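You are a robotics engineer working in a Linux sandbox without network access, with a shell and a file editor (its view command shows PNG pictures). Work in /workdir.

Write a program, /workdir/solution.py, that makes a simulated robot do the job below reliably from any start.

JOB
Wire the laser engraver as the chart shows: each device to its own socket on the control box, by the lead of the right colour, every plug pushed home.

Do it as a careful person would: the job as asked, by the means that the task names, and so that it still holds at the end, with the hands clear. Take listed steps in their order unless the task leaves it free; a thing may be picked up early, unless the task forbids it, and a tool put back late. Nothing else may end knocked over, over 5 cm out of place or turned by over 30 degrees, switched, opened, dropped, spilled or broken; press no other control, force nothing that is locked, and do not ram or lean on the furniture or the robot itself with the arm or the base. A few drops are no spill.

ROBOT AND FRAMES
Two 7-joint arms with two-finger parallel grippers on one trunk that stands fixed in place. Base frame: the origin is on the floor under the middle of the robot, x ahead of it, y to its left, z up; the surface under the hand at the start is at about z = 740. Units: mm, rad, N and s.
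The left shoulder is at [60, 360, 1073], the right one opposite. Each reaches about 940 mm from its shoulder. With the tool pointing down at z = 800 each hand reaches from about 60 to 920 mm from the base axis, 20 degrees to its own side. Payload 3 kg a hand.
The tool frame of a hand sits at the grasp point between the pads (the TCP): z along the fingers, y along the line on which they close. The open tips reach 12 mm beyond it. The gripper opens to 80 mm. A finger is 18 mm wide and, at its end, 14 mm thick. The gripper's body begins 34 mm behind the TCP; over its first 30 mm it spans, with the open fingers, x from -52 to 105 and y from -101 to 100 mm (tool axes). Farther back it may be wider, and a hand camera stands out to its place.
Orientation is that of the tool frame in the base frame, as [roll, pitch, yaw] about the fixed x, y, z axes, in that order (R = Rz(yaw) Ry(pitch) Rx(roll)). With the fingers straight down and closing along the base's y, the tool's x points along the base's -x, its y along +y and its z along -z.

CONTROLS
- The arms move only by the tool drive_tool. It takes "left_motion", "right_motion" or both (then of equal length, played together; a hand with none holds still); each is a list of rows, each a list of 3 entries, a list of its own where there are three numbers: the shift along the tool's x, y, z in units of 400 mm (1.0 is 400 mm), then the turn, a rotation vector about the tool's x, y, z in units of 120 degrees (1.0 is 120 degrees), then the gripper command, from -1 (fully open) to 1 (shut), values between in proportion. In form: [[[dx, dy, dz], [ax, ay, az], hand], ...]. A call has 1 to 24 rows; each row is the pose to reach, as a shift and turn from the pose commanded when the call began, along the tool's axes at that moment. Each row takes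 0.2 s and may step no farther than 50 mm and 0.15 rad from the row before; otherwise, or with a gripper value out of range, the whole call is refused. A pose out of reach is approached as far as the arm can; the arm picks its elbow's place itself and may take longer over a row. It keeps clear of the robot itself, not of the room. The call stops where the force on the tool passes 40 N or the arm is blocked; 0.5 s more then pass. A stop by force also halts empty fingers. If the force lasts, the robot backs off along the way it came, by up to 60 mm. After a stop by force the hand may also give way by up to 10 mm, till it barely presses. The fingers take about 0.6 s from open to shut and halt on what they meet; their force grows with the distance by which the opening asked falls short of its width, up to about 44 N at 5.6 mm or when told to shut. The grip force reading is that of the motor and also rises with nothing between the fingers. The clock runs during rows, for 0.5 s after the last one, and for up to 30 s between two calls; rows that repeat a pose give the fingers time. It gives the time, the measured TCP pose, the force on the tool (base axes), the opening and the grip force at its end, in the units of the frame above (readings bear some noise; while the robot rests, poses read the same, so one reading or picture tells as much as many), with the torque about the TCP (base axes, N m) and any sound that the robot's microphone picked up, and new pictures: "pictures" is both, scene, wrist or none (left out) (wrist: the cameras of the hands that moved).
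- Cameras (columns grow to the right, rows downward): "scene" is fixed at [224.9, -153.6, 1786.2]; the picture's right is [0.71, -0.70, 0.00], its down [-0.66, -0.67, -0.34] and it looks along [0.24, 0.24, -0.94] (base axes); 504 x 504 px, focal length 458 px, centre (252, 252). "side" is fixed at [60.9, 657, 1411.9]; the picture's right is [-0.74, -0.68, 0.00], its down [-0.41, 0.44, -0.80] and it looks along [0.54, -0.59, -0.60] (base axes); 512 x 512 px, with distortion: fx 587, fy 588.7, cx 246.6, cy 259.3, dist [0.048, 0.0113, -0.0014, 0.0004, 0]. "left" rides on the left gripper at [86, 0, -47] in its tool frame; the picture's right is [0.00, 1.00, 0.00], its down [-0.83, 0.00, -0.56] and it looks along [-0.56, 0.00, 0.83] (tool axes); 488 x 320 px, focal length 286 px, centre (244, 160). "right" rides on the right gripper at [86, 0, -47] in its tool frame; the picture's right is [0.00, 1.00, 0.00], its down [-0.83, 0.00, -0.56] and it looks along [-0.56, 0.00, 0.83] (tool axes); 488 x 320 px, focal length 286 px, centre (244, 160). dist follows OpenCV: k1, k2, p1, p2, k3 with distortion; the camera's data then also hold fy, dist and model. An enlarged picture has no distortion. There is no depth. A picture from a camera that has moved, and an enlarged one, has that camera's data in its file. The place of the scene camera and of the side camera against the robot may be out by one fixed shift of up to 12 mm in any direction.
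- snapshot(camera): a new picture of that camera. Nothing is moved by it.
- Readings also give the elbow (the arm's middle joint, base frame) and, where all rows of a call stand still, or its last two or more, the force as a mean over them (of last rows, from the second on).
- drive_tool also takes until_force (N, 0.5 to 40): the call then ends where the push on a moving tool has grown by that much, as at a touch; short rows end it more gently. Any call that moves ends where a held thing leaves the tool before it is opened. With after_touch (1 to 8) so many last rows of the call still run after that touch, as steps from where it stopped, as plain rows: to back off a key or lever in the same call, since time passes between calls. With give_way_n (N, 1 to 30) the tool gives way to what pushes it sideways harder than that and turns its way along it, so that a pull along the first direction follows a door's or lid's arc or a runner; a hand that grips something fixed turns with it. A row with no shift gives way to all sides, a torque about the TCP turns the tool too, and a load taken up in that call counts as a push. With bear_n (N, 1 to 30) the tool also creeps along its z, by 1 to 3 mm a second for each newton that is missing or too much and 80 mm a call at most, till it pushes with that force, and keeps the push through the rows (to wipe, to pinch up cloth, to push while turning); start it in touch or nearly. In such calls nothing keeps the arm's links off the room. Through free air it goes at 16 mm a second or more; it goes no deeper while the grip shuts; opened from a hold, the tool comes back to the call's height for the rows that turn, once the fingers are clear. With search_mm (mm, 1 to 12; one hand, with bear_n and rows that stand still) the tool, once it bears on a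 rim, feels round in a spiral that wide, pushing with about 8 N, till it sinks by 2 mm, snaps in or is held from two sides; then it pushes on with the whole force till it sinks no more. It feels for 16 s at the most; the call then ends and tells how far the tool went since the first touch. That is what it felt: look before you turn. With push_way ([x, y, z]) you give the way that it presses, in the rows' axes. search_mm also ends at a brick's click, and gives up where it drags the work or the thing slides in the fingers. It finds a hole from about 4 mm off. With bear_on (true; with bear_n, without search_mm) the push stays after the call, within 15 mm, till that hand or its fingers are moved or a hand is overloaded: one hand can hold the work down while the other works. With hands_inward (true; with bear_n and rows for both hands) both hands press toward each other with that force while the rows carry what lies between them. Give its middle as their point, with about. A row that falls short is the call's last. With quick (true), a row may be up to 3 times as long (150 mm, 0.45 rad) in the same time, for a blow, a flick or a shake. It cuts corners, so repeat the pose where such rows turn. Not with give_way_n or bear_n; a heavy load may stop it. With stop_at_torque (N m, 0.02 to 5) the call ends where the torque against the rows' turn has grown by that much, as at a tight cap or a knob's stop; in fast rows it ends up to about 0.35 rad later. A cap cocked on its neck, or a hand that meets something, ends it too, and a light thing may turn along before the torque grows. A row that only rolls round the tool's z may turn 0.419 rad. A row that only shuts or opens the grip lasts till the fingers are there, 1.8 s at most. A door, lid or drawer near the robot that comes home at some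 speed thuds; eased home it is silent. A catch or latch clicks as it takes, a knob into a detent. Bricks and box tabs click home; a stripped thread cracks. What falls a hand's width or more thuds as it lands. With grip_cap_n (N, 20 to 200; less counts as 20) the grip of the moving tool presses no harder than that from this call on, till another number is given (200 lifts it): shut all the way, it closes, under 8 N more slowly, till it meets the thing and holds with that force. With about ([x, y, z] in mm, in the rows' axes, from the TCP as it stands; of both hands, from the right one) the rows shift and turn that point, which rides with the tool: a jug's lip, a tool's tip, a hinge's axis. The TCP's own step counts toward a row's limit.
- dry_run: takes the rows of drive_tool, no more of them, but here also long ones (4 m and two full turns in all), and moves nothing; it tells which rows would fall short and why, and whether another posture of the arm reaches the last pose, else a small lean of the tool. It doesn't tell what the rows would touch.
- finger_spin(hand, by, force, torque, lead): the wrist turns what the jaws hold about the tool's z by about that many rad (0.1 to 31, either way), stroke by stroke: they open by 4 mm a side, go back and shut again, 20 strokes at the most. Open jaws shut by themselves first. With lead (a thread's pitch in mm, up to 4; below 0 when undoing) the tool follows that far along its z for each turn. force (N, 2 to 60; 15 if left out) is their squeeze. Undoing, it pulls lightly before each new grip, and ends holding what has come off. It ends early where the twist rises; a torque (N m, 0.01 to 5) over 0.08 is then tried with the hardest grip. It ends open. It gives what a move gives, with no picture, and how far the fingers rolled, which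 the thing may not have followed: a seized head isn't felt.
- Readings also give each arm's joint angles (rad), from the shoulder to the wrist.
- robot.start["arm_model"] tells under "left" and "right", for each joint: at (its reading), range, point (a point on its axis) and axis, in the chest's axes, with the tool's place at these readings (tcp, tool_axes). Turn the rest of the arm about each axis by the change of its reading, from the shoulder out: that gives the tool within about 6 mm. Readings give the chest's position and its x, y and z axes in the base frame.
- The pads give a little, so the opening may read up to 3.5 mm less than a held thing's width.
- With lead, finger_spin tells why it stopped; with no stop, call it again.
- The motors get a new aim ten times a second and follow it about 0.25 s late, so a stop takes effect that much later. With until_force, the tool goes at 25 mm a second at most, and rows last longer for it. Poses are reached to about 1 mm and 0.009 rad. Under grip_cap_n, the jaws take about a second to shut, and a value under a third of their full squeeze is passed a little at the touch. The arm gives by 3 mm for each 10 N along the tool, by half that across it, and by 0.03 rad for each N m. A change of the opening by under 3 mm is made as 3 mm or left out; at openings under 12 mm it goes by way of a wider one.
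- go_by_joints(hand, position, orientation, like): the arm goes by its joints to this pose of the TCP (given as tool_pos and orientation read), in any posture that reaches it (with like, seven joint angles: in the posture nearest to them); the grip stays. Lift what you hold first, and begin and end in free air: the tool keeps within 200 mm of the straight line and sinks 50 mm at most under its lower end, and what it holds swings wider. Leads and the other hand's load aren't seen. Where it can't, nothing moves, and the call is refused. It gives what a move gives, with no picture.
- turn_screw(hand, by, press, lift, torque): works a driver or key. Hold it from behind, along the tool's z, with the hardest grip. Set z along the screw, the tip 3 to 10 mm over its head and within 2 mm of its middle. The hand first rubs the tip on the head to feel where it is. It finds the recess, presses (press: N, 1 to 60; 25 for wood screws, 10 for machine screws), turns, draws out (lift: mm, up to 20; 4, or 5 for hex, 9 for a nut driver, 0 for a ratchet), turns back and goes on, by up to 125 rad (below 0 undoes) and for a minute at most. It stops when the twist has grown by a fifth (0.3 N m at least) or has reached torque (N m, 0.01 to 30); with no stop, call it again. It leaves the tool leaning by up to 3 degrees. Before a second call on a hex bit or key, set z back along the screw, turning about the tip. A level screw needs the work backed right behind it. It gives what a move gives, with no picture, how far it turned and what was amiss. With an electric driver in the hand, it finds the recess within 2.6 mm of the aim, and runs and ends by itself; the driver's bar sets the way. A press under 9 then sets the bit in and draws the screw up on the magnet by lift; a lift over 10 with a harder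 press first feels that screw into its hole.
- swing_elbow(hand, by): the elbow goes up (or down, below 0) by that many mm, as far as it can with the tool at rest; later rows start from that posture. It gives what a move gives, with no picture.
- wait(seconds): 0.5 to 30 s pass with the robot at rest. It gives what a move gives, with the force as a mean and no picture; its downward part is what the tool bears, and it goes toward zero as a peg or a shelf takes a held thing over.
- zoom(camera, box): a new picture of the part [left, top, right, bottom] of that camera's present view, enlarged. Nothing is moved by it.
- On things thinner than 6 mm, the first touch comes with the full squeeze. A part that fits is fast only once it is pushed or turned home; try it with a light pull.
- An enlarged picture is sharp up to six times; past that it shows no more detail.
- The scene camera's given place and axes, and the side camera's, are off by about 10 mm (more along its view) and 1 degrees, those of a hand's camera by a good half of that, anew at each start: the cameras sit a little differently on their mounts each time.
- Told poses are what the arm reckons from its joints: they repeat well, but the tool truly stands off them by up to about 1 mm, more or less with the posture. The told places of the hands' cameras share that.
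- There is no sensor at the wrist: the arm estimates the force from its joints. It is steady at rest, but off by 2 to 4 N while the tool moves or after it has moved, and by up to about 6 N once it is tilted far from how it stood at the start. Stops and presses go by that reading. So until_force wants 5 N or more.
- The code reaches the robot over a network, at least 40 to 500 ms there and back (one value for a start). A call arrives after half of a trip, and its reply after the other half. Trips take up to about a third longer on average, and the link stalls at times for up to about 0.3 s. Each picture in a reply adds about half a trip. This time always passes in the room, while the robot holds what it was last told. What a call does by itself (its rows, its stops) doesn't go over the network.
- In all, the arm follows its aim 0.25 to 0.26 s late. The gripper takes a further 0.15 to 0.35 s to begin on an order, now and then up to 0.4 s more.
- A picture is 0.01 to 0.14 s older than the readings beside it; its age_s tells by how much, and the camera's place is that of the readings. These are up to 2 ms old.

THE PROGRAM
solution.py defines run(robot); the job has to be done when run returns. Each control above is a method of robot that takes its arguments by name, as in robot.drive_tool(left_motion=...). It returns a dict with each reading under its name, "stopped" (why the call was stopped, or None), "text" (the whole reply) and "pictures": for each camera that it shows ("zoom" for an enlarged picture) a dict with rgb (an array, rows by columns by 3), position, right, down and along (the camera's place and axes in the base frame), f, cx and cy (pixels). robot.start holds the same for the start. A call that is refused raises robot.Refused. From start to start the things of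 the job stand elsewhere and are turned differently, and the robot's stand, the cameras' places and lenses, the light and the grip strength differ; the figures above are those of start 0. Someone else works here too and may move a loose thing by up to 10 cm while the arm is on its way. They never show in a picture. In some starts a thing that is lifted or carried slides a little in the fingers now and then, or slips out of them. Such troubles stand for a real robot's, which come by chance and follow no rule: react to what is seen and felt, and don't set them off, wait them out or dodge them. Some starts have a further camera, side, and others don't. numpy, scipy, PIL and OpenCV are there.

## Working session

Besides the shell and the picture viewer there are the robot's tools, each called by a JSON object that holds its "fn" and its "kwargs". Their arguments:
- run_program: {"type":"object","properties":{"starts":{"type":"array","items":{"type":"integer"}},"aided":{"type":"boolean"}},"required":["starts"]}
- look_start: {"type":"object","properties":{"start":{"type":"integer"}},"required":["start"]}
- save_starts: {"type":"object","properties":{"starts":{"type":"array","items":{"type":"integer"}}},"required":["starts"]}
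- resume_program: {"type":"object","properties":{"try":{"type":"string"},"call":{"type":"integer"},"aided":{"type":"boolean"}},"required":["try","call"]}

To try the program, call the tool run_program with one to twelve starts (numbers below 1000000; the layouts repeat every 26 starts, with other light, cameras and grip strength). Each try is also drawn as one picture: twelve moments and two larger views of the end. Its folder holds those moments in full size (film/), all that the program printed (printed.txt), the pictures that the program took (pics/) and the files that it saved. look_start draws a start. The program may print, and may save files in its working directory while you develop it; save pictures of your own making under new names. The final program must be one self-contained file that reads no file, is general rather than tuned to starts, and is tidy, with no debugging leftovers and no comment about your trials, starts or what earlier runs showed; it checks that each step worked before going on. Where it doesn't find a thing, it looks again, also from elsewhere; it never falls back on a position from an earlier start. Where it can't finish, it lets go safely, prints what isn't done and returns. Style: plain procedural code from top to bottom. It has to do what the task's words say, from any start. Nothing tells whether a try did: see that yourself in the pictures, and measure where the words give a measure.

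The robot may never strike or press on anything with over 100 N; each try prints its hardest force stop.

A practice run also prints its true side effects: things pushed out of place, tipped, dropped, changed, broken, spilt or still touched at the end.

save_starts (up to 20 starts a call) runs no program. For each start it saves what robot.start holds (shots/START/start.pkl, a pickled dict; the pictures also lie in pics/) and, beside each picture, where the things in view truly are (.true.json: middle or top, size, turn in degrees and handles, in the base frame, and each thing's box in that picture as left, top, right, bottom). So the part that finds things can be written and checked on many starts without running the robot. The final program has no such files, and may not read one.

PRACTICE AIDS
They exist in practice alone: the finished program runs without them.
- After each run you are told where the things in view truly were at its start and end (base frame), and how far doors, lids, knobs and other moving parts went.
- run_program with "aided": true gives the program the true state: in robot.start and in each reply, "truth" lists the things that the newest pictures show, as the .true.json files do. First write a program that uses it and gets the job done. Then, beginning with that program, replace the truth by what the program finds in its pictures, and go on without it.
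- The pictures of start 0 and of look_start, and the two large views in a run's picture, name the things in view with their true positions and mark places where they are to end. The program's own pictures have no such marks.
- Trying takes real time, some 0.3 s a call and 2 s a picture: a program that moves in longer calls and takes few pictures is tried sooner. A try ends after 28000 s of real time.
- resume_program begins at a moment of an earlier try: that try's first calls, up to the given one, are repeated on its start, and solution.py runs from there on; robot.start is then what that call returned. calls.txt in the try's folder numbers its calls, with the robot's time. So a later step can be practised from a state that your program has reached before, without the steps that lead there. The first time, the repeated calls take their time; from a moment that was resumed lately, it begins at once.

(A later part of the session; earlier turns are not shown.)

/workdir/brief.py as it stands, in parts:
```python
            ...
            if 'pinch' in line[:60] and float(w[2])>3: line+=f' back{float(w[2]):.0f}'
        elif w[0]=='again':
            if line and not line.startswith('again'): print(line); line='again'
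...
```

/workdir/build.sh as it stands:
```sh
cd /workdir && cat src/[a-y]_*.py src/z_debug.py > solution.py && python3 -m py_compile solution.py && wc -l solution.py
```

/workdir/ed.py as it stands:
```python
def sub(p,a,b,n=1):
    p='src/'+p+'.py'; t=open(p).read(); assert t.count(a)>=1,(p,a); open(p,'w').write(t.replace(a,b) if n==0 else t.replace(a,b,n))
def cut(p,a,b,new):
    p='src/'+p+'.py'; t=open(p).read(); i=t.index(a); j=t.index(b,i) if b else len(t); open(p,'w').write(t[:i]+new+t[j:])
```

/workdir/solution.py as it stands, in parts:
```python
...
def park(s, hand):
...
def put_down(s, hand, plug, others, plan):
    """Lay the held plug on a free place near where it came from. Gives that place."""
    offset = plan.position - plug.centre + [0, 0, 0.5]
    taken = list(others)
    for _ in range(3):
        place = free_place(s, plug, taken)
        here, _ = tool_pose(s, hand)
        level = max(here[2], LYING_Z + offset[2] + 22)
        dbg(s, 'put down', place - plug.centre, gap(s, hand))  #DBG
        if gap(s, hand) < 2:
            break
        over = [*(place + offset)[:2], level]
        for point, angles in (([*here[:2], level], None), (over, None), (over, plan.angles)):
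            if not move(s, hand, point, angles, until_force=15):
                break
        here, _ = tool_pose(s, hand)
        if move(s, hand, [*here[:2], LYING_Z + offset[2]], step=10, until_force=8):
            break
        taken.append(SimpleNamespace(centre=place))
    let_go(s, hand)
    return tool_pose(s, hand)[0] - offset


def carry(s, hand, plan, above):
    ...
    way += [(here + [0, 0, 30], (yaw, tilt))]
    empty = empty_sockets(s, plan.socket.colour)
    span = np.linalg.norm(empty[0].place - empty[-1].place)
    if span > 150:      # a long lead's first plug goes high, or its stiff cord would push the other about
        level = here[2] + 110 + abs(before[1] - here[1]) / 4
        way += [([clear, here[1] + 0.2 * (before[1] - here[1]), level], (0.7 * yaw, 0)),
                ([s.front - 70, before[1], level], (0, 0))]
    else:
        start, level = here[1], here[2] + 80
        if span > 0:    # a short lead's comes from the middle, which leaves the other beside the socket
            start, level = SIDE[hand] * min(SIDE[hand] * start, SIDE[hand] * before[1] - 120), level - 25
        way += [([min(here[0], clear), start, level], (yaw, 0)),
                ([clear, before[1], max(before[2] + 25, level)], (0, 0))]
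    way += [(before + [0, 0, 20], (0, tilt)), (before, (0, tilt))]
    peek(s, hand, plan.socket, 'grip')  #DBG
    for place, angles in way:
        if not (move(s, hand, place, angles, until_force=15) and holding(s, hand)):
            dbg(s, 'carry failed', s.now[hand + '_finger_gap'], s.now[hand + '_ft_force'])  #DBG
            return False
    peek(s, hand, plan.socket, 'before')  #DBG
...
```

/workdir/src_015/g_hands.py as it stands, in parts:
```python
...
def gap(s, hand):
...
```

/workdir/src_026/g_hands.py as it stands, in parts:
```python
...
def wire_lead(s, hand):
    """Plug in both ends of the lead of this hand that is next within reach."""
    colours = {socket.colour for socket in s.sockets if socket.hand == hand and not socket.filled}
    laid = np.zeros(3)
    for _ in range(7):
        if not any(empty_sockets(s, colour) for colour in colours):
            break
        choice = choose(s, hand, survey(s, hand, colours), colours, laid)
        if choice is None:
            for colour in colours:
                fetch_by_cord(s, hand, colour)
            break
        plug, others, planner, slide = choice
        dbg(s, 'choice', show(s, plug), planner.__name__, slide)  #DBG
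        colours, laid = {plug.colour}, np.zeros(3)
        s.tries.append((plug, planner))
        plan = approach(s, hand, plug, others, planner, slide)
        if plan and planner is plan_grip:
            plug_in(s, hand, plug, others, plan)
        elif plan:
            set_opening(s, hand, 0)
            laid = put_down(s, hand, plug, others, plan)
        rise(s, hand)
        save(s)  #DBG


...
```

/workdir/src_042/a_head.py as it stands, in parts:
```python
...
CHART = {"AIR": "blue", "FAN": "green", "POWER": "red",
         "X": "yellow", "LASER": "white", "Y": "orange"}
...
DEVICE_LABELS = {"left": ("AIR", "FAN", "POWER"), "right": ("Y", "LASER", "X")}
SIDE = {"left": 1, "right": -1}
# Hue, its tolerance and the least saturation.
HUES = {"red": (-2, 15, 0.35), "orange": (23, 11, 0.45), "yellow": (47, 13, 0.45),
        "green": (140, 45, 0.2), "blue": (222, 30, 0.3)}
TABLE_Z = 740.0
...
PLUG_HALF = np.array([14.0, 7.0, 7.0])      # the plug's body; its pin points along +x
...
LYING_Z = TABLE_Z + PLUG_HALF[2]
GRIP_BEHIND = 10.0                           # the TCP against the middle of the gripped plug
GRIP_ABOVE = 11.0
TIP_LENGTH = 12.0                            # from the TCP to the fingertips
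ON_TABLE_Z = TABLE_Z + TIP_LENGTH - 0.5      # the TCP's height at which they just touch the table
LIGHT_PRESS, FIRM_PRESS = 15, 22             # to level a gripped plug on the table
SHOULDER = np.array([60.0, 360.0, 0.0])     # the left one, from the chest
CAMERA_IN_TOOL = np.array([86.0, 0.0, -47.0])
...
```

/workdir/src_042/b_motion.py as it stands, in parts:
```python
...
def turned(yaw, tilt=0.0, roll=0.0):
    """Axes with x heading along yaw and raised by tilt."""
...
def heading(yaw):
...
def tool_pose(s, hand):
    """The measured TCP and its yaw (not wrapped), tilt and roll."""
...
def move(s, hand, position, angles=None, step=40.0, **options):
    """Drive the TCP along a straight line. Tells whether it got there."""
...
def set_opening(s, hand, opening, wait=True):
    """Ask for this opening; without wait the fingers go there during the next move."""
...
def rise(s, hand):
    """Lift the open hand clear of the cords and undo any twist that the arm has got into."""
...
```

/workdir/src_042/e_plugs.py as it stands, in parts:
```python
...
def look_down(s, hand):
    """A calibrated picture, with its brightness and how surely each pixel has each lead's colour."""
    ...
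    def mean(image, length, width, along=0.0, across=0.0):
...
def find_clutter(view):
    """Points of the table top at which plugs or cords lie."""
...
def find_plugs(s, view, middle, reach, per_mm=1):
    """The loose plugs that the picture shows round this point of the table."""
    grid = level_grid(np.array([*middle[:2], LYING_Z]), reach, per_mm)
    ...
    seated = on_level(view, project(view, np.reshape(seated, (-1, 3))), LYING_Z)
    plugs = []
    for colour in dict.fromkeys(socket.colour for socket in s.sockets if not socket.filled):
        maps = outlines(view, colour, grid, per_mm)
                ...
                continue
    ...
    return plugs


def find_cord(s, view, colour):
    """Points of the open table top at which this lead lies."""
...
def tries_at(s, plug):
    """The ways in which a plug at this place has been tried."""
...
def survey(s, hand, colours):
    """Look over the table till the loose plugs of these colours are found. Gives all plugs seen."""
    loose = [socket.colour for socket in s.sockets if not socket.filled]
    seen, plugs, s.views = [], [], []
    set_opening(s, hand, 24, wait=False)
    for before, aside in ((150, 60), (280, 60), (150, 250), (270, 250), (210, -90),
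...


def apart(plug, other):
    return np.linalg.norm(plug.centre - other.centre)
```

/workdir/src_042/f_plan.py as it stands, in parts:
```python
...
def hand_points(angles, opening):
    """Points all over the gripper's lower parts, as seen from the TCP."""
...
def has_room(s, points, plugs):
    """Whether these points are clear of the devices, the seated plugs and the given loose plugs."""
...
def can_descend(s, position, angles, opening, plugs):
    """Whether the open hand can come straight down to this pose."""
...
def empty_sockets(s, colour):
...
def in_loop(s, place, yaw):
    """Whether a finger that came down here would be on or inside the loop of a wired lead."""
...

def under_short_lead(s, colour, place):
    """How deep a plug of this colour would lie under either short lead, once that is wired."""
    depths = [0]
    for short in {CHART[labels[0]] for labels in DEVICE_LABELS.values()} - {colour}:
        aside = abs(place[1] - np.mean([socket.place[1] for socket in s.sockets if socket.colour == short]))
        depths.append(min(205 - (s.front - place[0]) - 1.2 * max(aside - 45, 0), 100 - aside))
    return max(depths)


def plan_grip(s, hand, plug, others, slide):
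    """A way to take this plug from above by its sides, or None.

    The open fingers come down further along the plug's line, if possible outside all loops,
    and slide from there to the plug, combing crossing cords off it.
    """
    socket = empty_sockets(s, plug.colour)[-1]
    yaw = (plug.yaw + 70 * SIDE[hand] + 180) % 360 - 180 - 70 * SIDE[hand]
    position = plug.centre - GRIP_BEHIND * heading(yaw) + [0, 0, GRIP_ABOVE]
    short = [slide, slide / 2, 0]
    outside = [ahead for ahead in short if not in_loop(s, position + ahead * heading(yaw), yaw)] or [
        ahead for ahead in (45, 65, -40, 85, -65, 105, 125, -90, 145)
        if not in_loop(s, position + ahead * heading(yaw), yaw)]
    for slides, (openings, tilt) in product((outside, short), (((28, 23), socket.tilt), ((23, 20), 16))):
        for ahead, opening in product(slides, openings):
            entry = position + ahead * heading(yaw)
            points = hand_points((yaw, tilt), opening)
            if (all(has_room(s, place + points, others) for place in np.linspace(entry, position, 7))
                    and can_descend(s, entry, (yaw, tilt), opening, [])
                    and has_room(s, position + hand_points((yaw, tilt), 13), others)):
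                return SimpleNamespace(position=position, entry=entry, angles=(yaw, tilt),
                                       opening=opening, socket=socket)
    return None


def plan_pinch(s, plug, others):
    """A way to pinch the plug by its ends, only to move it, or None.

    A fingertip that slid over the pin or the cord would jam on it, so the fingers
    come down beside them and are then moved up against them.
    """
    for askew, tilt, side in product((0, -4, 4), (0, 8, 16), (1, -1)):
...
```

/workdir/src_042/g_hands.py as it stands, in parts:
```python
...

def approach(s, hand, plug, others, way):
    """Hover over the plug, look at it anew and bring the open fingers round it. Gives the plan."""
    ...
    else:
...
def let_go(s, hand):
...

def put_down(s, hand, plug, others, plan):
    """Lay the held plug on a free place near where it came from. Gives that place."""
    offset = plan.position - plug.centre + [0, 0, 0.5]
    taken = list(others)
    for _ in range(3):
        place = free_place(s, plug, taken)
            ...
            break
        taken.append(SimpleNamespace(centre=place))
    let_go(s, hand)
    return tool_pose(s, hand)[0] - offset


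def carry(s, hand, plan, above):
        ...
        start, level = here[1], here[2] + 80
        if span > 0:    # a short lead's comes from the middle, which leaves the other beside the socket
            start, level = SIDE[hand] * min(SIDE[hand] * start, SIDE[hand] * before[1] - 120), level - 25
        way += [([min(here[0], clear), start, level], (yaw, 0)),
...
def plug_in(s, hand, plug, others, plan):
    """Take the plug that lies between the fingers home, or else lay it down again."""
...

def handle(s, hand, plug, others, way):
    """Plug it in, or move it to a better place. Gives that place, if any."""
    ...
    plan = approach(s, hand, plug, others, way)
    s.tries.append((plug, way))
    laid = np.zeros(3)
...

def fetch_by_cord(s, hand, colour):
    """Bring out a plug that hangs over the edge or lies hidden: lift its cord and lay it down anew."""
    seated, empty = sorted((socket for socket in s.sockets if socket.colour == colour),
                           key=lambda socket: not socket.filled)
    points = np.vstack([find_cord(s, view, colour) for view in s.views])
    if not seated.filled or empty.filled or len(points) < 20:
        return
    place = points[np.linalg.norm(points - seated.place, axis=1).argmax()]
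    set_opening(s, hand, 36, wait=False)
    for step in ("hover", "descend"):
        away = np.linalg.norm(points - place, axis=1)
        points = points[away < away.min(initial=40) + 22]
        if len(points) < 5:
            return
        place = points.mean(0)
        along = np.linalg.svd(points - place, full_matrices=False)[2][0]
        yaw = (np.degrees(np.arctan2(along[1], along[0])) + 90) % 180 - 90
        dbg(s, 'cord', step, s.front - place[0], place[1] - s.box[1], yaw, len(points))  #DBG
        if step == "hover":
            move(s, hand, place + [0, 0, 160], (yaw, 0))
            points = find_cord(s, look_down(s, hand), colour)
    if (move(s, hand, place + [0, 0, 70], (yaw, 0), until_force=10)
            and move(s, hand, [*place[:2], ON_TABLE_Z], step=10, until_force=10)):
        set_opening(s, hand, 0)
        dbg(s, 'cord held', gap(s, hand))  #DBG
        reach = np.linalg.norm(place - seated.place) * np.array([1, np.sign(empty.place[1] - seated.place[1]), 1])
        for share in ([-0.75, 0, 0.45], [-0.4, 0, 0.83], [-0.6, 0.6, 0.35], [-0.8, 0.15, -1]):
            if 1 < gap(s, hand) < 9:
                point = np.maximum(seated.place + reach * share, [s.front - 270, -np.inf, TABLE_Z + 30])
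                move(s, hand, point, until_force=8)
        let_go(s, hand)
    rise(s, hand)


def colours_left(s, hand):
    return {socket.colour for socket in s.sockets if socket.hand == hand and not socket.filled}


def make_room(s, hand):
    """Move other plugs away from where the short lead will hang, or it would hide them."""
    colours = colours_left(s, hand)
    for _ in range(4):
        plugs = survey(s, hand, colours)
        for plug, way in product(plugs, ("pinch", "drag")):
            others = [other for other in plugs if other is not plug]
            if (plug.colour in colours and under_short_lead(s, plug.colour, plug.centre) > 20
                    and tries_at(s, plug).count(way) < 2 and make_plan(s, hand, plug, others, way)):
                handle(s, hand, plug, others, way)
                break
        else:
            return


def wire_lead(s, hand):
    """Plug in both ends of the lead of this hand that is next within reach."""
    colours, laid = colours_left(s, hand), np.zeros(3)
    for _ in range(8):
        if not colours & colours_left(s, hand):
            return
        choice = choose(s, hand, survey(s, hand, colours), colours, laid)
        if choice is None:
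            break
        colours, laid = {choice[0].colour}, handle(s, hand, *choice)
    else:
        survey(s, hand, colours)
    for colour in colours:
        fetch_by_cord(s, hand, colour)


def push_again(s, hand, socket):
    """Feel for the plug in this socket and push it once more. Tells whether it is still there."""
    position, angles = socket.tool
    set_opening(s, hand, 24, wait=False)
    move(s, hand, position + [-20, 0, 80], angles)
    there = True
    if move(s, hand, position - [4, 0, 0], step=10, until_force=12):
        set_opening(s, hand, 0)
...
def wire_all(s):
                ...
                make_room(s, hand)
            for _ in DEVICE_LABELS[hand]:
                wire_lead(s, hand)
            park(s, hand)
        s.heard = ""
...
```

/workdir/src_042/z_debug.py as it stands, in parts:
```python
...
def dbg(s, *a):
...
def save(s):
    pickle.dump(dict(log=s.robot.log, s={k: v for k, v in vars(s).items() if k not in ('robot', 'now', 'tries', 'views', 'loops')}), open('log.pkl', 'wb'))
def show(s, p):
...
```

```bash
cd /workdir && python3 - <<'E'
from ed import *
sub('a_head','SIDE = {"left": 1, "right": -1}\n','SIDE = {"left": 1, "right": -1}\nSHORT_LEADS = [CHART[labels[0]] for labels in DEVICE_LABELS.values()]\n')
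sub('a_head','SHOULDER =','GRIPPER_REACH = 110.0                        # turned sideways, it needs this much room before the devices\nSHOULDER =')
sub('e_plugs','''    """Look over the table till the loose plugs of these colours are found. Gives all plugs seen."""
    loose = [socket.colour for socket in s.sockets if not socket.filled]
    seen, plugs, s.views = [], [], []
''','''    """Look over the table till the loose plugs of these colours are found. Notes all that are seen."""
    loose = [socket.colour for socket in s.sockets if not socket.filled]
    seen, s.views = [], []
''')
cut('e_plugs','        plugs = []\n        for plug in sorted(seen','def apart','''        s.plugs = []
        for plug in sorted(seen, key=lambda plug: -plug.score):
            if (len(plugs_of(s, plug.colour)) < loose.count(plug.colour)
                    and all(apart(plug, other) > 12 for other in s.plugs)):
                s.plugs.append(plug)
        sure = [plug.colour for plug in s.plugs if plug.score > 0.5]
        if len(s.views) > 1 and all(sure.count(colour) == loose.count(colour) for colour in colours):
            break
    wired = [colour for colour in CHART.values() if colour not in loose]
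    s.loops = np.vstack([np.empty((0, 3))] + [find_cord(s, view, colour) for view, colour in product(s.views, wired)])
    dbg(s, 'survey', hand, len(s.views), *[show(s, p) for p in s.plugs if p.colour in colours])  #DBG


def plugs_of(s, colour):
    """The loose plugs of a lead; first the inner one, which lies nearer to the devices."""
    return sorted((plug for plug in s.plugs if plug.colour == colour), key=lambda plug: -plug.centre[0])


def others_than(s, plug):
    return [other for other in s.plugs if other is not plug]


''')
cut('f_plan','def under_short_lead',None,'''def under_short_lead(s, colour, place):
    """How deep a plug of this colour would lie under either short lead, once that is wired."""
    depths = [0]
    for short in SHORT_LEADS:
        aside = abs(place[1] - np.mean([socket.place[1] for socket in s.sockets if socket.colour == short]))
        if short != colour:
            depths.append(min(205 - (s.front - place[0]) - 1.2 * max(aside - 45, 0), 100 - aside))
    return max(depths)


def cramped(s, plug):
    return s.front - plug.centre[0] < GRIPPER_REACH


def plan_grip(s, hand, plug, slide):
    """A way to take this plug from above by its sides, or None.

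    The open fingers come down further along the plug's line, if possible outside all loops,
    and slide from there to the plug, combing crossing cords off it. Close to the devices
    they may come down askew and turn the plug as they shut. A lead's inner plug gets the
    device's socket and its outer plug the control box's, or the lead would be twisted.
    """
    others = others_than(s, plug)
    socket = empty_sockets(s, plug.colour)[-1 if plug is plugs_of(s, plug.colour)[0] else 0]
    yaw = (plug.yaw + 70 * SIDE[hand] + 180) % 360 - 180 - 70 * SIDE[hand]
    position = plug.centre - GRIP_BEHIND * heading(yaw) + [0, 0, GRIP_ABOVE]
    short = [slide, slide / 2, 0]
    outside = [ahead for ahead in short if not in_loop(s, position + ahead * heading(yaw), yaw)] or [
        ahead for ahead in (45, 65, -40, 85, -65, 105, 125, -90, 145)
        if not in_loop(s, position + ahead * heading(yaw), yaw)]
    options = [(ahead, opening, (yaw, tilt))
               for slides, (openings, tilt) in product((outside, short), (((28, 23), socket.tilt), ((23, 20), 16)))
               for ahead, opening in product(slides, openings)]
    if cramped(s, plug):
        options += [(0, 28, (yaw - np.sign(yaw) * askew, 16)) for askew in (7, 14, 21)]
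    for ahead, opening, angles in options:
        entry = position + ahead * heading(yaw)
        points = hand_points(angles, opening)
        if (all(has_room(s, place + points, others) for place in np.linspace(entry, position, 7))
                and can_descend(s, entry, angles, opening, [])
                and has_room(s, position + hand_points(angles, 13), others)):
            return SimpleNamespace(position=position, entry=entry, angles=angles, opening=opening, socket=socket)
    return None


def plan_pinch(s, plug):
    """A way to pinch the plug by its ends, only to move it, or None.

    A fingertip that slid over the pin or the cord would jam on it, so the fingers
    come down beside them and are then moved up against them.
    """
    others = others_than(s, plug)
    for askew, tilt, side in product((0, -4, 4), (0, 8, 16), (1, -1)):
        angles, opening = (plug.yaw % 180 - 90 + askew, tilt), 2 * PLUG_HALF[0] + 9
        position = plug.centre - turned(*angles) @ [side * 10.5, 0, -TIP_LENGTH]
        entry = position - side * (5.5 + abs(askew) / 3) * heading(angles[0])
        if (can_descend(s, entry, angles, opening, others)
                and has_room(s, position + hand_points(angles, 26), others)):
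            return SimpleNamespace(position=position, entry=entry, angles=angles, opening=opening)
    return None


def plan_drag(s, plug, nearest):
    """A way to pinch the cord behind the plug, only to move it, or None."""
    yaw = (plug.yaw + 90) % 180 - 90
    for behind, opening in product(range(nearest, 100, 15), (24, 17)):
        position = plug.centre - behind * heading(plug.yaw) + [0, 0, ON_TABLE_Z - LYING_Z]
        if can_descend(s, position, (yaw, 0), opening, others_than(s, plug)):
            return SimpleNamespace(position=position, entry=position, angles=(yaw, 0), opening=opening)
    return None


def make_plan(s, hand, plug, way):
    """The plan to "grip", "pinch" or "drag" the plug. Every second try is made differently."""
    again = tries_at(s, plug).count(way) % 2
    if way == "grip":
        return plan_grip(s, hand, plug, -16 if again else 26)
    if way == "pinch":
        return plan_pinch(s, plug)
    return plan_drag(s, plug, 65 if again else 35)


def free_place(s, plug, taken):
    """Another place for the plug with room all round it: near by, and rather beside it than in line.

    The lead's other plug is dragged along by a move in line, so only the distance beside it
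    counts, and a move across it would twist the lead.
    """
    axes = turned(plug.yaw)
    clutter = np.vstack([find_clutter(view) for view in s.views])
    clutter = clutter[np.linalg.norm(clutter - plug.centre, axis=1) < 220] @ axes
    twins = [other for other in others_than(s, plug) if other.colour == plug.colour]
    nearest = 120
    if plug.colour not in SHORT_LEADS and any(cramped(s, twin) and twin.centre[0] > plug.centre[0] for twin in twins):
        nearest += 48       # the inner plug will have to be moved out too

    def cost(place):
        along, across, _ = (place - plug.centre) @ axes
        crowding = max([0] + [50 - np.linalg.norm(place - centre) for centre in taken])
        for twin in twins:
            beside = (twin.centre - plug.centre) @ axes[:, 1]
            crossed = (beside - across) * beside < 0
            crowding += max((58 if crossed else 45) - abs(beside - across), 0) + 25 * crossed
        beneath = (abs(clutter - place @ axes)[:, :2] < [26, 14]).all(1).sum()
        return (abs(np.hypot(2 * along, across) - 25) + 10 * crowding + 8 * np.sqrt(beneath)
                + 5 * max(abs(place[1] - s.box[1]) - 350, 0) + 60 * in_loop(s, place, plug.yaw)
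                + 8 * under_short_lead(s, plug.colour, place))

    return min((np.array([s.front - before, plug.centre[1] + aside, LYING_Z])
                for before in range(nearest, 290, 7) for aside in range(-119, 120, 7)), key=cost)


def steps_for(s, hand, colour):
    """What might be done next about this lead, in order: pairs of a plug and a way to take it."""
    plugs = plugs_of(s, colour)
    steps = list(product(plugs, ("grip", "pinch", "drag")))
    if len(plugs) == 2 and not make_plan(s, hand, plugs[0], "grip"):
        inner, outer = plugs
        if colour in SHORT_LEADS and cramped(s, inner):
            steps = steps[3:] + steps[:3]
        elif (not make_plan(s, hand, outer, "grip")
              or cramped(s, inner) and s.front - outer.centre[0] < GRIPPER_REACH + 45):
            steps = steps[4:] + steps[:4]       # the outer plug has to make way
    in_the_way = [other for other in s.plugs
                  if other.colour != colour and any(apart(plug, other) < 45 for plug in plugs)]
    return steps + list(product(in_the_way, ("pinch", "drag")))


def choose(s, hand, steps):
    """The first of these steps that there is room for. Covered plugs, and what has failed, come last."""
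    for patience, (plug, way) in product(range(8), steps):
        if tries_at(s, plug).count(way) // 2 + plug.covered == patience and make_plan(s, hand, plug, way):
            return plug, way
    return None
''')
t=open('src/g_hands.py').read()
t=t.replace('plug, others, way','plug, way').replace('plug, others, plan','plug, plan')
open('src/g_hands.py','w').write(t)
sub('g_hands','    taken = list(others)\n','    taken = [other.centre for other in others_than(s, plug)]\n')
sub('g_hands','taken.append(SimpleNamespace(centre=place))','taken.append(place)')
sub('g_hands','''    """Lay the held plug on a free place near where it came from. Gives that place."""''','''    """Lay the held plug on a free place near where it came from."""''')
sub('g_hands','    return tool_pose(s, hand)[0] - offset\n','')
cut('g_hands','def handle','def fetch_by_cord','''def handle(s, hand, plug, way):
    """Plug it in, or move it to a better place."""
    dbg(s, 'choice', show(s, plug), way, 26)  #DBG
    plan = approach(s, hand, plug, way)
    s.tries.append((plug, way))
    if plan and way == "grip":
        dbg(s, 'askew', (plug.yaw - plan.angles[0] + 180) % 360 - 180)  #DBG
        plug_in(s, hand, plug, plan)
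    elif plan and tool_pose(s, hand)[0][2] < plan.position[2] + 2:      # no finger rests on anything
        set_opening(s, hand, 0)
        if way == "drag" or gap(s, hand) > 20:
            put_down(s, hand, plug, plan)
        else:
            dbg(s, 'no pinch', gap(s, hand))  #DBG
            set_opening(s, hand, plan.opening)
    rise(s, hand)
    save(s)  #DBG


''')
cut('g_hands','def make_room','def push_again','''def make_room(s, hand):
    """Clear the place where the short lead will hang, or it would hide the plugs that lie there."""
    for _ in range(6):
        colours = colours_left(s, hand)
        survey(s, hand, colours)
        steps = []
        for plug in s.plugs:
            if plug.colour in colours and under_short_lead(s, plug.colour, plug.centre) > 20:
                untouched = len(empty_sockets(s, plug.colour)) == 2
                steps += steps_for(s, hand, plug.colour) if untouched else [(plug, "pinch"), (plug, "drag")]
        step = choose(s, hand, steps)
        if step is None:
            return
        handle(s, hand, *step)


def next_lead(s, hand, colours):
    """The short lead comes first, then one that is half wired, then the one nearest to the devices."""
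    survey(s, hand, colours)
    return min(colours, key=lambda colour: (colour not in SHORT_LEADS, len(empty_sockets(s, colour)),
                                            min([-plug.centre[0] for plug in plugs_of(s, colour)], default=0)))


def wire_lead(s, hand, colour):
    """Plug in both ends of a lead whose plugs have just been looked for."""
    for attempt in range(1, 15):
        step = choose(s, hand, steps_for(s, hand, colour))
        if step is None or attempt % 9 == 0:
            if not fetch_by_cord(s, hand, colour) and step is None:
                return
        else:
            handle(s, hand, *step)
        if not empty_sockets(s, colour):
            return
        survey(s, hand, {colour})


''')
sub('g_hands','''            for _ in DEVICE_LABELS[hand]:
                wire_lead(s, hand)
''','''            colours = colours_left(s, hand)
            while colours:
                colour = next_lead(s, hand, colours)
                wire_lead(s, hand, colour)
                colours.remove(colour)
''')
cut('g_hands','def fetch_by_cord','def colours_left','''def fetch_by_cord(s, hand, colour):
    """Bring out a plug that hangs over the edge or lies hidden: lift its cord and lay it down anew.

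    Tells whether the cord was caught.
    """
    seated, empty = sorted((socket for socket in s.sockets if socket.colour == colour),
                           key=lambda socket: not socket.filled)
    points = np.vstack([find_cord(s, view, colour) for view in s.views])
    if not seated.filled or len(points) < 20:
        return False
    place = points[np.linalg.norm(points - seated.place, axis=1).argmax()]
    set_opening(s, hand, 36, wait=False)
    for step in ("hover", "descend"):
        away = np.linalg.norm(points - place, axis=1)
        points = points[away < away.min(initial=40) + 22]
        if len(points) < 5:
            return False
        place = points.mean(0)
        along = np.linalg.svd(points - place, full_matrices=False)[2][0]
        yaw = (np.degrees(np.arctan2(along[1], along[0])) + 90) % 180 - 90
        dbg(s, 'cord', step, s.front - place[0], place[1] - s.box[1], yaw, len(points))  #DBG
        if step == "hover":
            move(s, hand, place + [0, 0, 160], (yaw, 0))
            points = find_cord(s, look_down(s, hand), colour)
    caught = False
    if (move(s, hand, place + [0, 0, 70], (yaw, 0), until_force=10)
            and move(s, hand, [*place[:2], ON_TABLE_Z], step=10, until_force=10)):
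        set_opening(s, hand, 0)
        dbg(s, 'cord held', gap(s, hand))  #DBG
        caught = 1 < gap(s, hand) < 9
        reach = np.linalg.norm(place - seated.place) * np.array([1, np.sign(empty.place[1] - seated.place[1]), 1])
        for share in ([-0.75, 0, 0.45], [-0.4, 0, 0.83], [-0.6, 0.6, 0.35], [-0.8, 0.15, -1]):
            if 1 < gap(s, hand) < 9:
                point = np.maximum(seated.place + reach * share, [s.front - 270, -np.inf, TABLE_Z + 30])
                move(s, hand, point, until_force=8)
        let_go(s, hand)
    rise(s, hand)
    return caught


''')
sub('g_hands','''        if span > 0:    # a short lead's comes from the middle, which leaves the other beside the socket
''','''        if plan.socket is not empty[0]:     # coming from the middle leaves the other plug beside the socket
''')
sub('z_debug',"'tries', 'views', 'loops'","'tries', 'views', 'loops', 'plugs'")
E
sed -i "s/        elif w\[0\]=='again':/        elif w[0]=='askew':\n            if abs(float(w[1]))>1: line+=f' askew{float(w[1]):.0f}'\n        elif w[0]=='again':/" brief.py
sh build.sh; grep -n "STOP#\|^.*173 \|^.*183 " /dev/null; grep -E "^(17[0-3]|18[0-3]) " runs/042_start89/joints.txt | cut -c1-40,100-220; grep -E "^(11[0-9]|12[0-2]) " runs/042_start89/joints.txt | cut -c1-40,100-200; cat lib.py | head -20
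```

```text
1052 solution.py
170 l [609, 242, 891] [-51, 0, 0] q[-0.5, 0] g24.0  
172 l [612, 228, 810] [-45, 0, 0] q[-0.3 -1] g24.0  
173 l [614, 228, 759] [-44, 0, 0] q[-0.3, 1] g24.0  stopped in row 6 (left hand): the force on the tool changed by as much
180 l [612, 223, 892] [-40, 0, 0] q[-0.4, 0] g24.0  
182 l [610, 224, 812] [-40, 0, 0] q[-0.3 0] g24.0  
183 l [611, 224, 759] [-40, 0, 0] q[-0.2, 1] g24.0  stopped in row 7 (left hand): the force on the tool changed by as much
110 l [614, 377, 752] [-45, 0, 0] q[-0.6, 7] g2.8  
111 l [615, 378, 772] [-45, 0, 0] q[-0.6, -2] g2.8  
112 l [524, 328, 774] [-45, 0, 0] q[-0.6 -1] g2.8  
113 l [524, 328, 774] [-45, 0, 0] q[-0.6 -2] g2.8  
114 l [525, 328, 756] [-45, 0, 0] q[-0.5 1] g2.8  stopped in row 3 (left hand): the force on the tool changed by as much
115 l [524, 328, 773] [-45, 0, 0] q[-0.6 -3] g2.8  
116 l [484, 286, 775] [-45, 0, 0] q[-0.5 -1] g2.8  
117 l [482, 286, 774] [-45, 0, 0] q[-0.5 -2] g2.8  
118 l [482, 286, 760] [-45, 0, 0] q[-0.4, 2] g2.8  stopped in row 3 (left hand): the force on the tool changed by as much
119 l [482, 286, 773] [-45, 0, 0] q[-0.5 -3] g2.8  
120 l [538, 279, 774] [-45, 0, 0] q[-0.4, 0] g2.8  
121 l [539, 279, 775] [-45, 0, 0] q[-0.4, -1] g2.8  
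122 l [540, 279, 759] [-45, 0, 0] q[-0.4 2] g2.8  stopped in row 3 (left hand): the force on the tool changed by as much
import pickle,glob,cv2,numpy as np
from mont import mont
src=''.join(open(f).read() for f in sorted(glob.glob('src/[a-y]_*.py')))+open('src/z_debug.py').read()
exec(src)
def load(run):
    D=pickle.load(open(f'runs/{run}/log.pkl','rb'))
    for e in D['log']:
        if e['hand'] in D['s']['mount']: e['V']=corrected(e['P'],D['s']['mount'][e['hand']])
    return D
np.set_printoptions(precision=1,suppress=True,linewidth=200)
```

```bash
cd /workdir && python3 - <<'E'
from ed import *
sub('g_hands','''        start, level = here[1], here[2] + 80
        if plan.socket is not empty[0]:     # coming from the middle leaves the other plug beside the socket
            start, level = SIDE[hand] * min(SIDE[hand] * start, SIDE[hand] * before[1] - 120), level - 25
''','''        start, level = here[1], here[2] + (55 if span > 0 else 80)
        if plan.socket is not empty[0]:     # coming from the middle leaves the other plug beside the socket
            start = SIDE[hand] * min(SIDE[hand] * start, SIDE[hand] * before[1] - 120)
''')
sub('g_hands','    offset = plan.position - plug.centre + [0, 0, 0.5]\n','    offset = plan.position - plug.centre + [0, 0, 8 if gap(s, hand) < 9 else 0.5]     # a cord may drop a little\n')
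E
cat > short_only.py <<'E'
def wire_all(s):
    for hand in SIDE:
        make_room(s, hand)
        wire_lead(s, hand, next_lead(s, hand, colours_left(s, hand)))
        survey(s, hand, colours_left(s, hand))
        park(s, hand)
E
sh build.sh; cat short_only.py >> solution.py; python3 -c "import ast;ast.parse(open('/workdir/solution.py').read())"
```

```text
1052 solution.py
```

{"fn": "run_program", "kwargs": {"starts": [93,90,99,101,81,96,91,89], "aided": true}}

```text
start 93: the program ran to its end; ended at 569 s after 257 calls; force stops 0; side effects: none; picture: runs/043_start93/film.png
truly, at the start (base frame, mm): blue lead middle [643.0, 94.0, 743.0]; blue plug middle [651.0, -3.0, 747.0], turned -110.0 degrees; blue plug middle [609.0, 2.0, 747.0], turned -102.0 degrees; green lead middle [487.0, 147.0, 743.0]; green plug middle [459.0, 22.0, 747.0], turned -165.0 degrees; green plug middle [420.0, 38.0, 747.0], turned 172.0 degrees; red lead middle [485.0, 100.0, 746.0]; red plug middle [507.0, -54.0, 747.0], turned -98.0 degrees; red plug middle [465.0, -52.0, 747.0], turned -82.0 degrees; yellow lead middle [540.0, -374.0, 742.0]; yellow plug middle [568.0, -204.0, 747.0], turned -162.0 degrees; yellow plug middle [526.0, -202.0, 747.0], turned -163.0 degrees; white lead middle [531.0, -260.0, 743.0]; white plug middle [542.0, -127.0, 747.0], turned 180.0 degrees; white plug middle [500.0, -132.0, 747.0], turned -168.0 degrees; orange lead middle [641.0, -300.0, 743.0]
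truly, at the end (base frame, mm): blue lead middle [628.0, 118.0, 768.0]; blue plug middle [700.0, 145.0, 781.0], turned 2.0 degrees; blue plug middle [701.0, 60.0, 780.0], turned -114.0 degrees; green lead middle [487.0, 147.0, 743.0]; green plug middle [459.0, 22.0, 747.0], turned -164.0 degrees; green plug middle [420.0, 38.0, 747.0], turned 172.0 degrees; red lead middle [485.0, 100.0, 746.0]; red plug middle [507.0, -54.0, 747.0], turned -101.0 degrees; red plug middle [465.0, -52.0, 747.0], turned -83.0 degrees; yellow lead middle [538.0, -422.0, 772.0]; yellow plug middle [701.0, -485.0, 830.0], turned 170.0 degrees; yellow plug middle [509.0, -202.0, 750.0], turned -3.0 degrees; white lead middle [529.0, -260.0, 743.0]; white plug middle [542.0, -127.0, 747.0], turned 148.0 degrees; white plug middle [500.0, -132.0, 747.0], turned 165.0 degrees; orange lead middle [608.0, -183.0, 763.0]
Not done: no plug in FAN on the control box, FAN on the device, POWER on the control box, POWER on the device, LASER on the control box, LASER on the device, X on the control box

start 90: the program ran to its end; ended at 713 s after 363 calls; force stops 0; side effects: none; picture: runs/043_start90/film.png
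truly, at the start (base frame, mm): blue lead middle [600.0, 265.0, 743.0]; blue plug middle [639.0, 174.0, 747.0], turned -79.0 degrees; blue plug middle [597.0, 167.0, 747.0], turned -100.0 degrees; green lead middle [463.0, 323.0, 743.0]; green plug middle [465.0, 196.0, 747.0], turned -164.0 degrees; green plug middle [424.0, 200.0, 747.0], turned 158.0 degrees; red lead middle [521.0, 340.0, 743.0]; red plug middle [554.0, 182.0, 747.0], turned 5.0 degrees; red plug middle [512.0, 182.0, 747.0], turned -18.0 degrees; yellow lead middle [344.0, -9.0, 666.0]; yellow plug middle [441.0, 76.0, 748.0], turned -137.0 degrees; yellow plug middle [416.0, 104.0, 748.0], turned -126.0 degrees; white lead middle [493.0, -99.0, 742.0]; white plug middle [541.0, 25.0, 747.0], turned -135.0 degrees; white plug middle [500.0, 34.0, 747.0], turned -110.0 degrees; orange lead middle [682.0, -45.0, 743.0]
truly, at the end (base frame, mm): blue lead middle [628.0, 319.0, 769.0]; blue plug middle [701.0, 345.0, 780.0], turned -11.0 degrees; blue plug middle [700.0, 260.0, 780.0], turned 57.0 degrees; green lead middle [463.0, 323.0, 743.0]; green plug middle [465.0, 196.0, 747.0], turned -161.0 degrees; green plug middle [424.0, 200.0, 747.0], turned 156.0 degrees; red lead middle [521.0, 340.0, 743.0]; red plug middle [554.0, 182.0, 747.0], turned 6.0 degrees; red plug middle [512.0, 182.0, 747.0], turned -15.0 degrees; yellow lead middle [344.0, -9.0, 666.0]; yellow plug middle [441.0, 76.0, 748.0], turned -137.0 degrees; yellow plug middle [416.0, 104.0, 748.0], turned -126.0 degrees; white lead middle [537.0, -134.0, 767.0]; white plug middle [700.0, -155.0, 831.0], turned -154.0 degrees; white plug middle [500.0, 38.0, 747.0], turned -3.0 degrees; orange lead middle [650.0, -9.0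, 784.0]
Not done: no plug in FAN on the control box, FAN on the device, POWER on the control box, POWER on the device, LASER on the control box, X on the control box, X on the device

start 99: the program ran to its end; ended at 434 s after 203 calls; force stops 0; side effects: none; picture: runs/043_start99/film.png
truly, at the start (base frame, mm): blue lead middle [675.0, 263.0, 743.0]; blue plug middle [649.0, 167.0, 747.0], turned 59.0 degrees; blue plug middle [612.0, 188.0, 747.0], turned 147.0 degrees; green lead middle [452.0, 275.0, 743.0]; green plug middle [468.0, 148.0, 747.0], turned -128.0 degrees; green plug middle [426.0, 150.0, 747.0], turned -129.0 degrees; red lead middle [527.0, 236.0, 742.0]; red plug middle [570.0, 82.0, 747.0], turned -95.0 degrees; red plug middle [528.0, 76.0, 747.0], turned -133.0 degrees; yellow lead middle [408.0, -200.0, 742.0]; yellow plug middle [470.0, -39.0, 747.0], turned -34.0 degrees; yellow plug middle [429.0, -29.0, 747.0], turned -29.0 degrees; white lead middle [541.0, -138.0, 742.0]; white plug middle [557.0, -6.0, 747.0], turned -121.0 degrees; white plug middle [515.0, -8.0, 747.0], turned -95.0 degrees; orange lead middle [611.0, -220.0, 743.0]
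truly, at the end (base frame, mm): blue lead middle [608.0, 204.0, 764.0]; blue plug middle [700.0, 245.0, 781.0], turned 13.0 degrees; blue plug middle [700.0, 160.0, 780.0], turned 138.0 degrees; green lead middle [452.0, 275.0, 743.0]; green plug middle [468.0, 148.0, 747.0], turned -128.0 degrees; green plug middle [426.0, 150.0, 747.0], turned -129.0 degrees; red lead middle [527.0, 236.0, 742.0]; red plug middle [570.0, 82.0, 747.0], turned 92.0 degrees; red plug middle [528.0, 76.0, 747.0], turned 178.0 degrees; yellow lead middle [408.0, -200.0, 742.0]; yellow plug middle [470.0, -39.0, 747.0], turned -34.0 degrees; yellow plug middle [429.0, -29.0, 747.0], turned -29.0 degrees; white lead middle [540.0, -138.0, 742.0]; white plug middle [557.0, -6.0, 747.0], turned 114.0 degrees; white plug middle [515.0, -8.0, 747.0], turned -121.0 degrees; orange lead middle [608.0, -83.0, 762.0]
Not done: no plug in FAN on the control box, FAN on the device, POWER on the control box, POWER on the device, LASER on the control box, LASER on the device, X on the control box, X on the device

start 101: the program ran to its end; ended at 300 s after 158 calls; force stops 0; side effects: none; picture: runs/043_start101/film.png
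truly, at the start (base frame, mm): blue lead middle [581.0, 123.0, 743.0]; blue plug middle [567.0, 24.0, 747.0], turned 78.0 degrees; blue plug middle [529.0, 42.0, 747.0], turned -148.0 degrees; green lead middle [378.0, 232.0, 743.0]; green plug middle [374.0, 113.0, 747.0], turned -85.0 degrees; green plug middle [325.0, 108.0, 747.0], turned 106.0 degrees; red lead middle [450.0, 187.0, 742.0]; red plug middle [463.0, 29.0, 747.0], turned 93.0 degrees; red plug middle [420.0, 31.0, 747.0], turned -88.0 degrees; yellow lead middle [348.0, -258.0, 742.0]; yellow plug middle [372.0, -87.0, 747.0], turned -129.0 degrees; yellow plug middle [330.0, -86.0, 747.0], turned -122.0 degrees; white lead middle [437.0, -223.0, 742.0]; white plug middle [453.0, -91.0, 747.0], turned -121.0 degrees; white plug middle [412.0, -92.0, 747.0], turned -96.0 degrees; orange lead middle [611.0, -292.0, 743.0]
truly, at the end (base frame, mm): blue lead middle [510.0, 118.0, 754.0]; blue plug middle [587.0, 72.0, 747.0], turned 25.0 degrees; blue plug middle [601.0, 110.0, 780.0], turned 0.0 degrees; green lead middle [378.0, 232.0, 743.0]; green plug middle [374.0, 112.0, 747.0], turned -93.0 degrees; green plug middle [325.0, 108.0, 747.0], turned 113.0 degrees; red lead middle [450.0, 185.0, 742.0]; red plug middle [462.0, 24.0, 747.0], turned 84.0 degrees; red plug middle [420.0, 30.0, 747.0], turned -116.0 degrees; yellow lead middle [347.0, -258.0, 742.0]; yellow plug middle [372.0, -87.0, 747.0], turned -150.0 degrees; yellow plug middle [330.0, -86.0, 747.0], turned 179.0 degrees; white lead middle [439.0, -271.0, 767.0]; white plug middle [600.0, -305.0, 831.0], turned -165.0 degrees; white plug middle [412.0, -94.0, 747.0], turned -3.0 degrees; orange lead middle [611.0, -292.0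, 743.0]
Not done: no plug in AIR on the device, FAN on the control box, FAN on the device, POWER on the control box, POWER on the device, Y on the control box, Y on the device, LASER on the control box, X on the control box, X on the device

start 81: the program ran to its end; ended at 939 s after 449 calls; force stops 1, the hardest at 40 N; side effects: none; picture: runs/043_start81/film.png
truly, at the start (base frame, mm): blue lead middle [722.0, 185.0, 743.0]; blue plug middle [697.0, 90.0, 747.0], turned -129.0 degrees; blue plug middle [659.0, 110.0, 747.0], turned -122.0 degrees; green lead middle [538.0, 289.0, 743.0]; green plug middle [509.0, 164.0, 747.0], turned -2.0 degrees; green plug middle [470.0, 180.0, 747.0], turned 78.0 degrees; red lead middle [530.0, 207.0, 745.0]; red plug middle [587.0, 61.0, 747.0], turned -103.0 degrees; red plug middle [546.0, 51.0, 747.0], turned -115.0 degrees; yellow lead middle [477.0, -104.0, 742.0]; yellow plug middle [499.0, 68.0, 747.0], turned -128.0 degrees; yellow plug middle [457.0, 68.0, 747.0], turned -121.0 degrees; white lead middle [640.0, -214.0, 742.0]; white plug middle [658.0, -82.0, 747.0], turned -122.0 degrees; white plug middle [616.0, -83.0, 747.0], turned -96.0 degrees; orange lead middle [748.0, -166.0, 743.0]
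truly, at the end (base frame, mm): blue lead middle [663.0, 190.0, 768.0]; blue plug middle [751.0, 245.0, 780.0], turned 90.0 degrees; blue plug middle [750.0, 160.0, 780.0], turned -142.0 degrees; green lead middle [538.0, 289.0, 743.0]; green plug middle [509.0, 164.0, 747.0], turned 45.0 degrees; green plug middle [470.0, 180.0, 747.0], turned 98.0 degrees; red lead middle [529.0, 207.0, 745.0]; red plug middle [587.0, 62.0, 747.0], turned -123.0 degrees; red plug middle [546.0, 51.0, 747.0], turned -92.0 degrees; yellow lead middle [477.0, -104.0, 742.0]; yellow plug middle [499.0, 68.0, 747.0], turned -128.0 degrees; yellow plug middle [457.0, 68.0, 747.0], turned -121.0 degrees; white lead middle [586.0, -238.0, 766.0]; white plug middle [751.0, -255.0, 830.0], turned -45.0 degrees; white plug middle [557.0, -69.0, 747.0], turned -3.0 degrees; orange lead middle [658.0, -83.0, 761.0]
Not done: no plug in FAN on the control box, FAN on the device, POWER on the control box, POWER on the device, LASER on the control box, X on the control box, X on the device

start 96: the program ran to its end; ended at 819 s after 302 calls; force stops 0; side effects: none; picture: runs/043_start96/film.png
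truly, at the start (base frame, mm): blue lead middle [639.0, 267.0, 745.0]; blue plug middle [702.0, 192.0, 747.0], turned -62.0 degrees; blue plug middle [665.0, 171.0, 747.0], turned -62.0 degrees; green lead middle [523.0, 331.0, 743.0]; green plug middle [523.0, 203.0, 747.0], turned -136.0 degrees; green plug middle [482.0, 210.0, 747.0], turned -136.0 degrees; red lead middle [640.0, 258.0, 743.0]; red plug middle [598.0, 103.0, 747.0], turned 67.0 degrees; red plug middle [559.0, 120.0, 747.0], turned -98.0 degrees; yellow lead middle [524.0, -115.0, 742.0]; yellow plug middle [503.0, 57.0, 747.0], turned 155.0 degrees; yellow plug middle [462.0, 46.0, 747.0], turned -95.0 degrees; white lead middle [599.0, -159.0, 742.0]; white plug middle [599.0, -26.0, 747.0], turned -94.0 degrees; white plug middle [558.0, -33.0, 747.0], turned 45.0 degrees; orange lead middle [695.0, -65.0, 743.0]
truly, at the end (base frame, mm): blue lead middle [658.0, 256.0, 769.0]; blue plug middle [750.0, 295.0, 781.0], turned 0.0 degrees; blue plug middle [750.0, 210.0, 779.0], turned -146.0 degrees; green lead middle [523.0, 331.0, 743.0]; green plug middle [523.0, 203.0, 747.0], turned -136.0 degrees; green plug middle [482.0, 210.0, 747.0], turned -136.0 degrees; red lead middle [643.0, 232.0, 744.0]; red plug middle [607.0, 66.0, 747.0], turned -9.0 degrees; red plug middle [643.0, 100.0, 747.0], turned -72.0 degrees; yellow lead middle [524.0, -115.0, 742.0]; yellow plug middle [503.0, 57.0, 747.0], turned 140.0 degrees; yellow plug middle [462.0, 46.0, 747.0], turned -108.0 degrees; white lead middle [606.0, -194.0, 778.0]; white plug middle [750.0, -205.0, 831.0], turned -174.0 degrees; white plug middle [536.0, -38.0, 750.0], turned 16.0 degrees; orange lead middle [680.0,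 -14.0, 774.0]
Not done: no plug in FAN on the control box, FAN on the device, POWER on the control box, POWER on the device, Y on the device, LASER on the control box, X on the control box, X on the device

start 91: the program ran to its end; ended at 830 s after 404 calls; force stops 0; side effects: none; picture: runs/043_start91/film.png
truly, at the start (base frame, mm): blue lead middle [731.0, 233.0, 743.0]; blue plug middle [717.0, 134.0, 747.0], turned 78.0 degrees; blue plug middle [679.0, 152.0, 747.0], turned -149.0 degrees; green lead middle [433.0, 138.0, 741.0]; green plug middle [511.0, 37.0, 747.0], turned -157.0 degrees; green plug middle [474.0, 17.0, 747.0], turned -122.0 degrees; red lead middle [608.0, 164.0, 742.0]; red plug middle [599.0, 1.0, 747.0], turned 84.0 degrees; red plug middle [561.0, 19.0, 747.0], turned -105.0 degrees; yellow lead middle [543.0, -355.0, 742.0]; yellow plug middle [520.0, -184.0, 747.0], turned -114.0 degrees; yellow plug middle [480.0, -194.0, 747.0], turned -107.0 degrees; white lead middle [636.0, -318.0, 743.0]; white plug middle [656.0, -186.0, 747.0], turned -90.0 degrees; white plug middle [615.0, -186.0, 747.0], turned -163.0 degrees; orange lead middle [659.0, -196.0, 754.0]
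truly, at the end (base frame, mm): blue lead middle [658.0, 145.0, 764.0]; blue plug middle [750.0, 195.0, 781.0], turned -5.0 degrees; blue plug middle [751.0, 110.0, 780.0], turned -99.0 degrees; green lead middle [433.0, 138.0, 741.0]; green plug middle [511.0, 37.0, 747.0], turned -157.0 degrees; green plug middle [474.0, 17.0, 747.0], turned -122.0 degrees; red lead middle [604.0, 165.0, 742.0]; red plug middle [599.0, 1.0, 747.0], turned -13.0 degrees; red plug middle [561.0, 19.0, 747.0], turned 80.0 degrees; yellow lead middle [543.0, -355.0, 742.0]; yellow plug middle [520.0, -184.0, 747.0], turned 153.0 degrees; yellow plug middle [480.0, -194.0, 747.0], turned -107.0 degrees; white lead middle [616.0, -333.0, 768.0]; white plug middle [750.0, -305.0, 831.0], turned -156.0 degrees; white plug middle [615.0, -186.0, 747.0], turned 4.0 degrees; orange lead middle [667.0, -142.0, 769.0]
Not done: no plug in FAN on the control box, FAN on the device, POWER on the control box, POWER on the device, LASER on the control box, X on the control box, X on the device

start 89: the program ran to its end; ended at 296 s after 166 calls; force stops 0; side effects: none; picture: runs/043_start89/film.png
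truly, at the start (base frame, mm): blue lead middle [608.0, 405.0, 744.0]; blue plug middle [671.0, 327.0, 747.0], turned 59.0 degrees; blue plug middle [634.0, 314.0, 748.0], turned -61.0 degrees; green lead middle [442.0, 374.0, 743.0]; green plug middle [453.0, 247.0, 747.0], turned -131.0 degrees; green plug middle [411.0, 250.0, 747.0], turned -131.0 degrees; red lead middle [575.0, 308.0, 743.0]; red plug middle [626.0, 158.0, 747.0], turned -12.0 degrees; red plug middle [587.0, 145.0, 747.0], turned -55.0 degrees; yellow lead middle [459.0, -177.0, 743.0]; yellow plug middle [474.0, -10.0, 747.0], turned 102.0 degrees; yellow plug middle [395.0, -6.0, 748.0], turned -73.0 degrees; white lead middle [454.0, -42.0, 744.0]; white plug middle [529.0, 58.0, 747.0], turned -73.0 degrees; white plug middle [480.0, 98.0, 747.0], turned -39.0 degrees; orange lead middle [576.0, -99.0, 743.0]
truly, at the end (base frame, mm): blue lead middle [609.0, 299.0, 761.0]; blue plug middle [701.0, 345.0, 780.0], turned 25.0 degrees; blue plug middle [700.0, 260.0, 780.0], turned 6.0 degrees; green lead middle [442.0, 374.0, 743.0]; green plug middle [453.0, 247.0, 747.0], turned -138.0 degrees; green plug middle [411.0, 250.0, 747.0], turned -168.0 degrees; red lead middle [545.0, 304.0, 744.0]; red plug middle [626.0, 172.0, 747.0], turned -71.0 degrees; red plug middle [587.0, 145.0, 747.0], turned -173.0 degrees; yellow lead middle [459.0, -177.0, 743.0]; yellow plug middle [474.0, -10.0, 747.0], turned 71.0 degrees; yellow plug middle [395.0, -6.0, 748.0], turned -73.0 degrees; white lead middle [452.0, -40.0, 745.0]; white plug middle [530.0, 61.0, 747.0], turned -78.0 degrees; white plug middle [480.0, 98.0, 747.0], turned -10.0 degrees; orange lead middle [608.0, 13.0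, 762.0]
Not done: no plug in FAN on the control box, FAN on the device, POWER on the control box, POWER on the device, LASER on the control box, LASER on the device, X on the control box, X on the device
```

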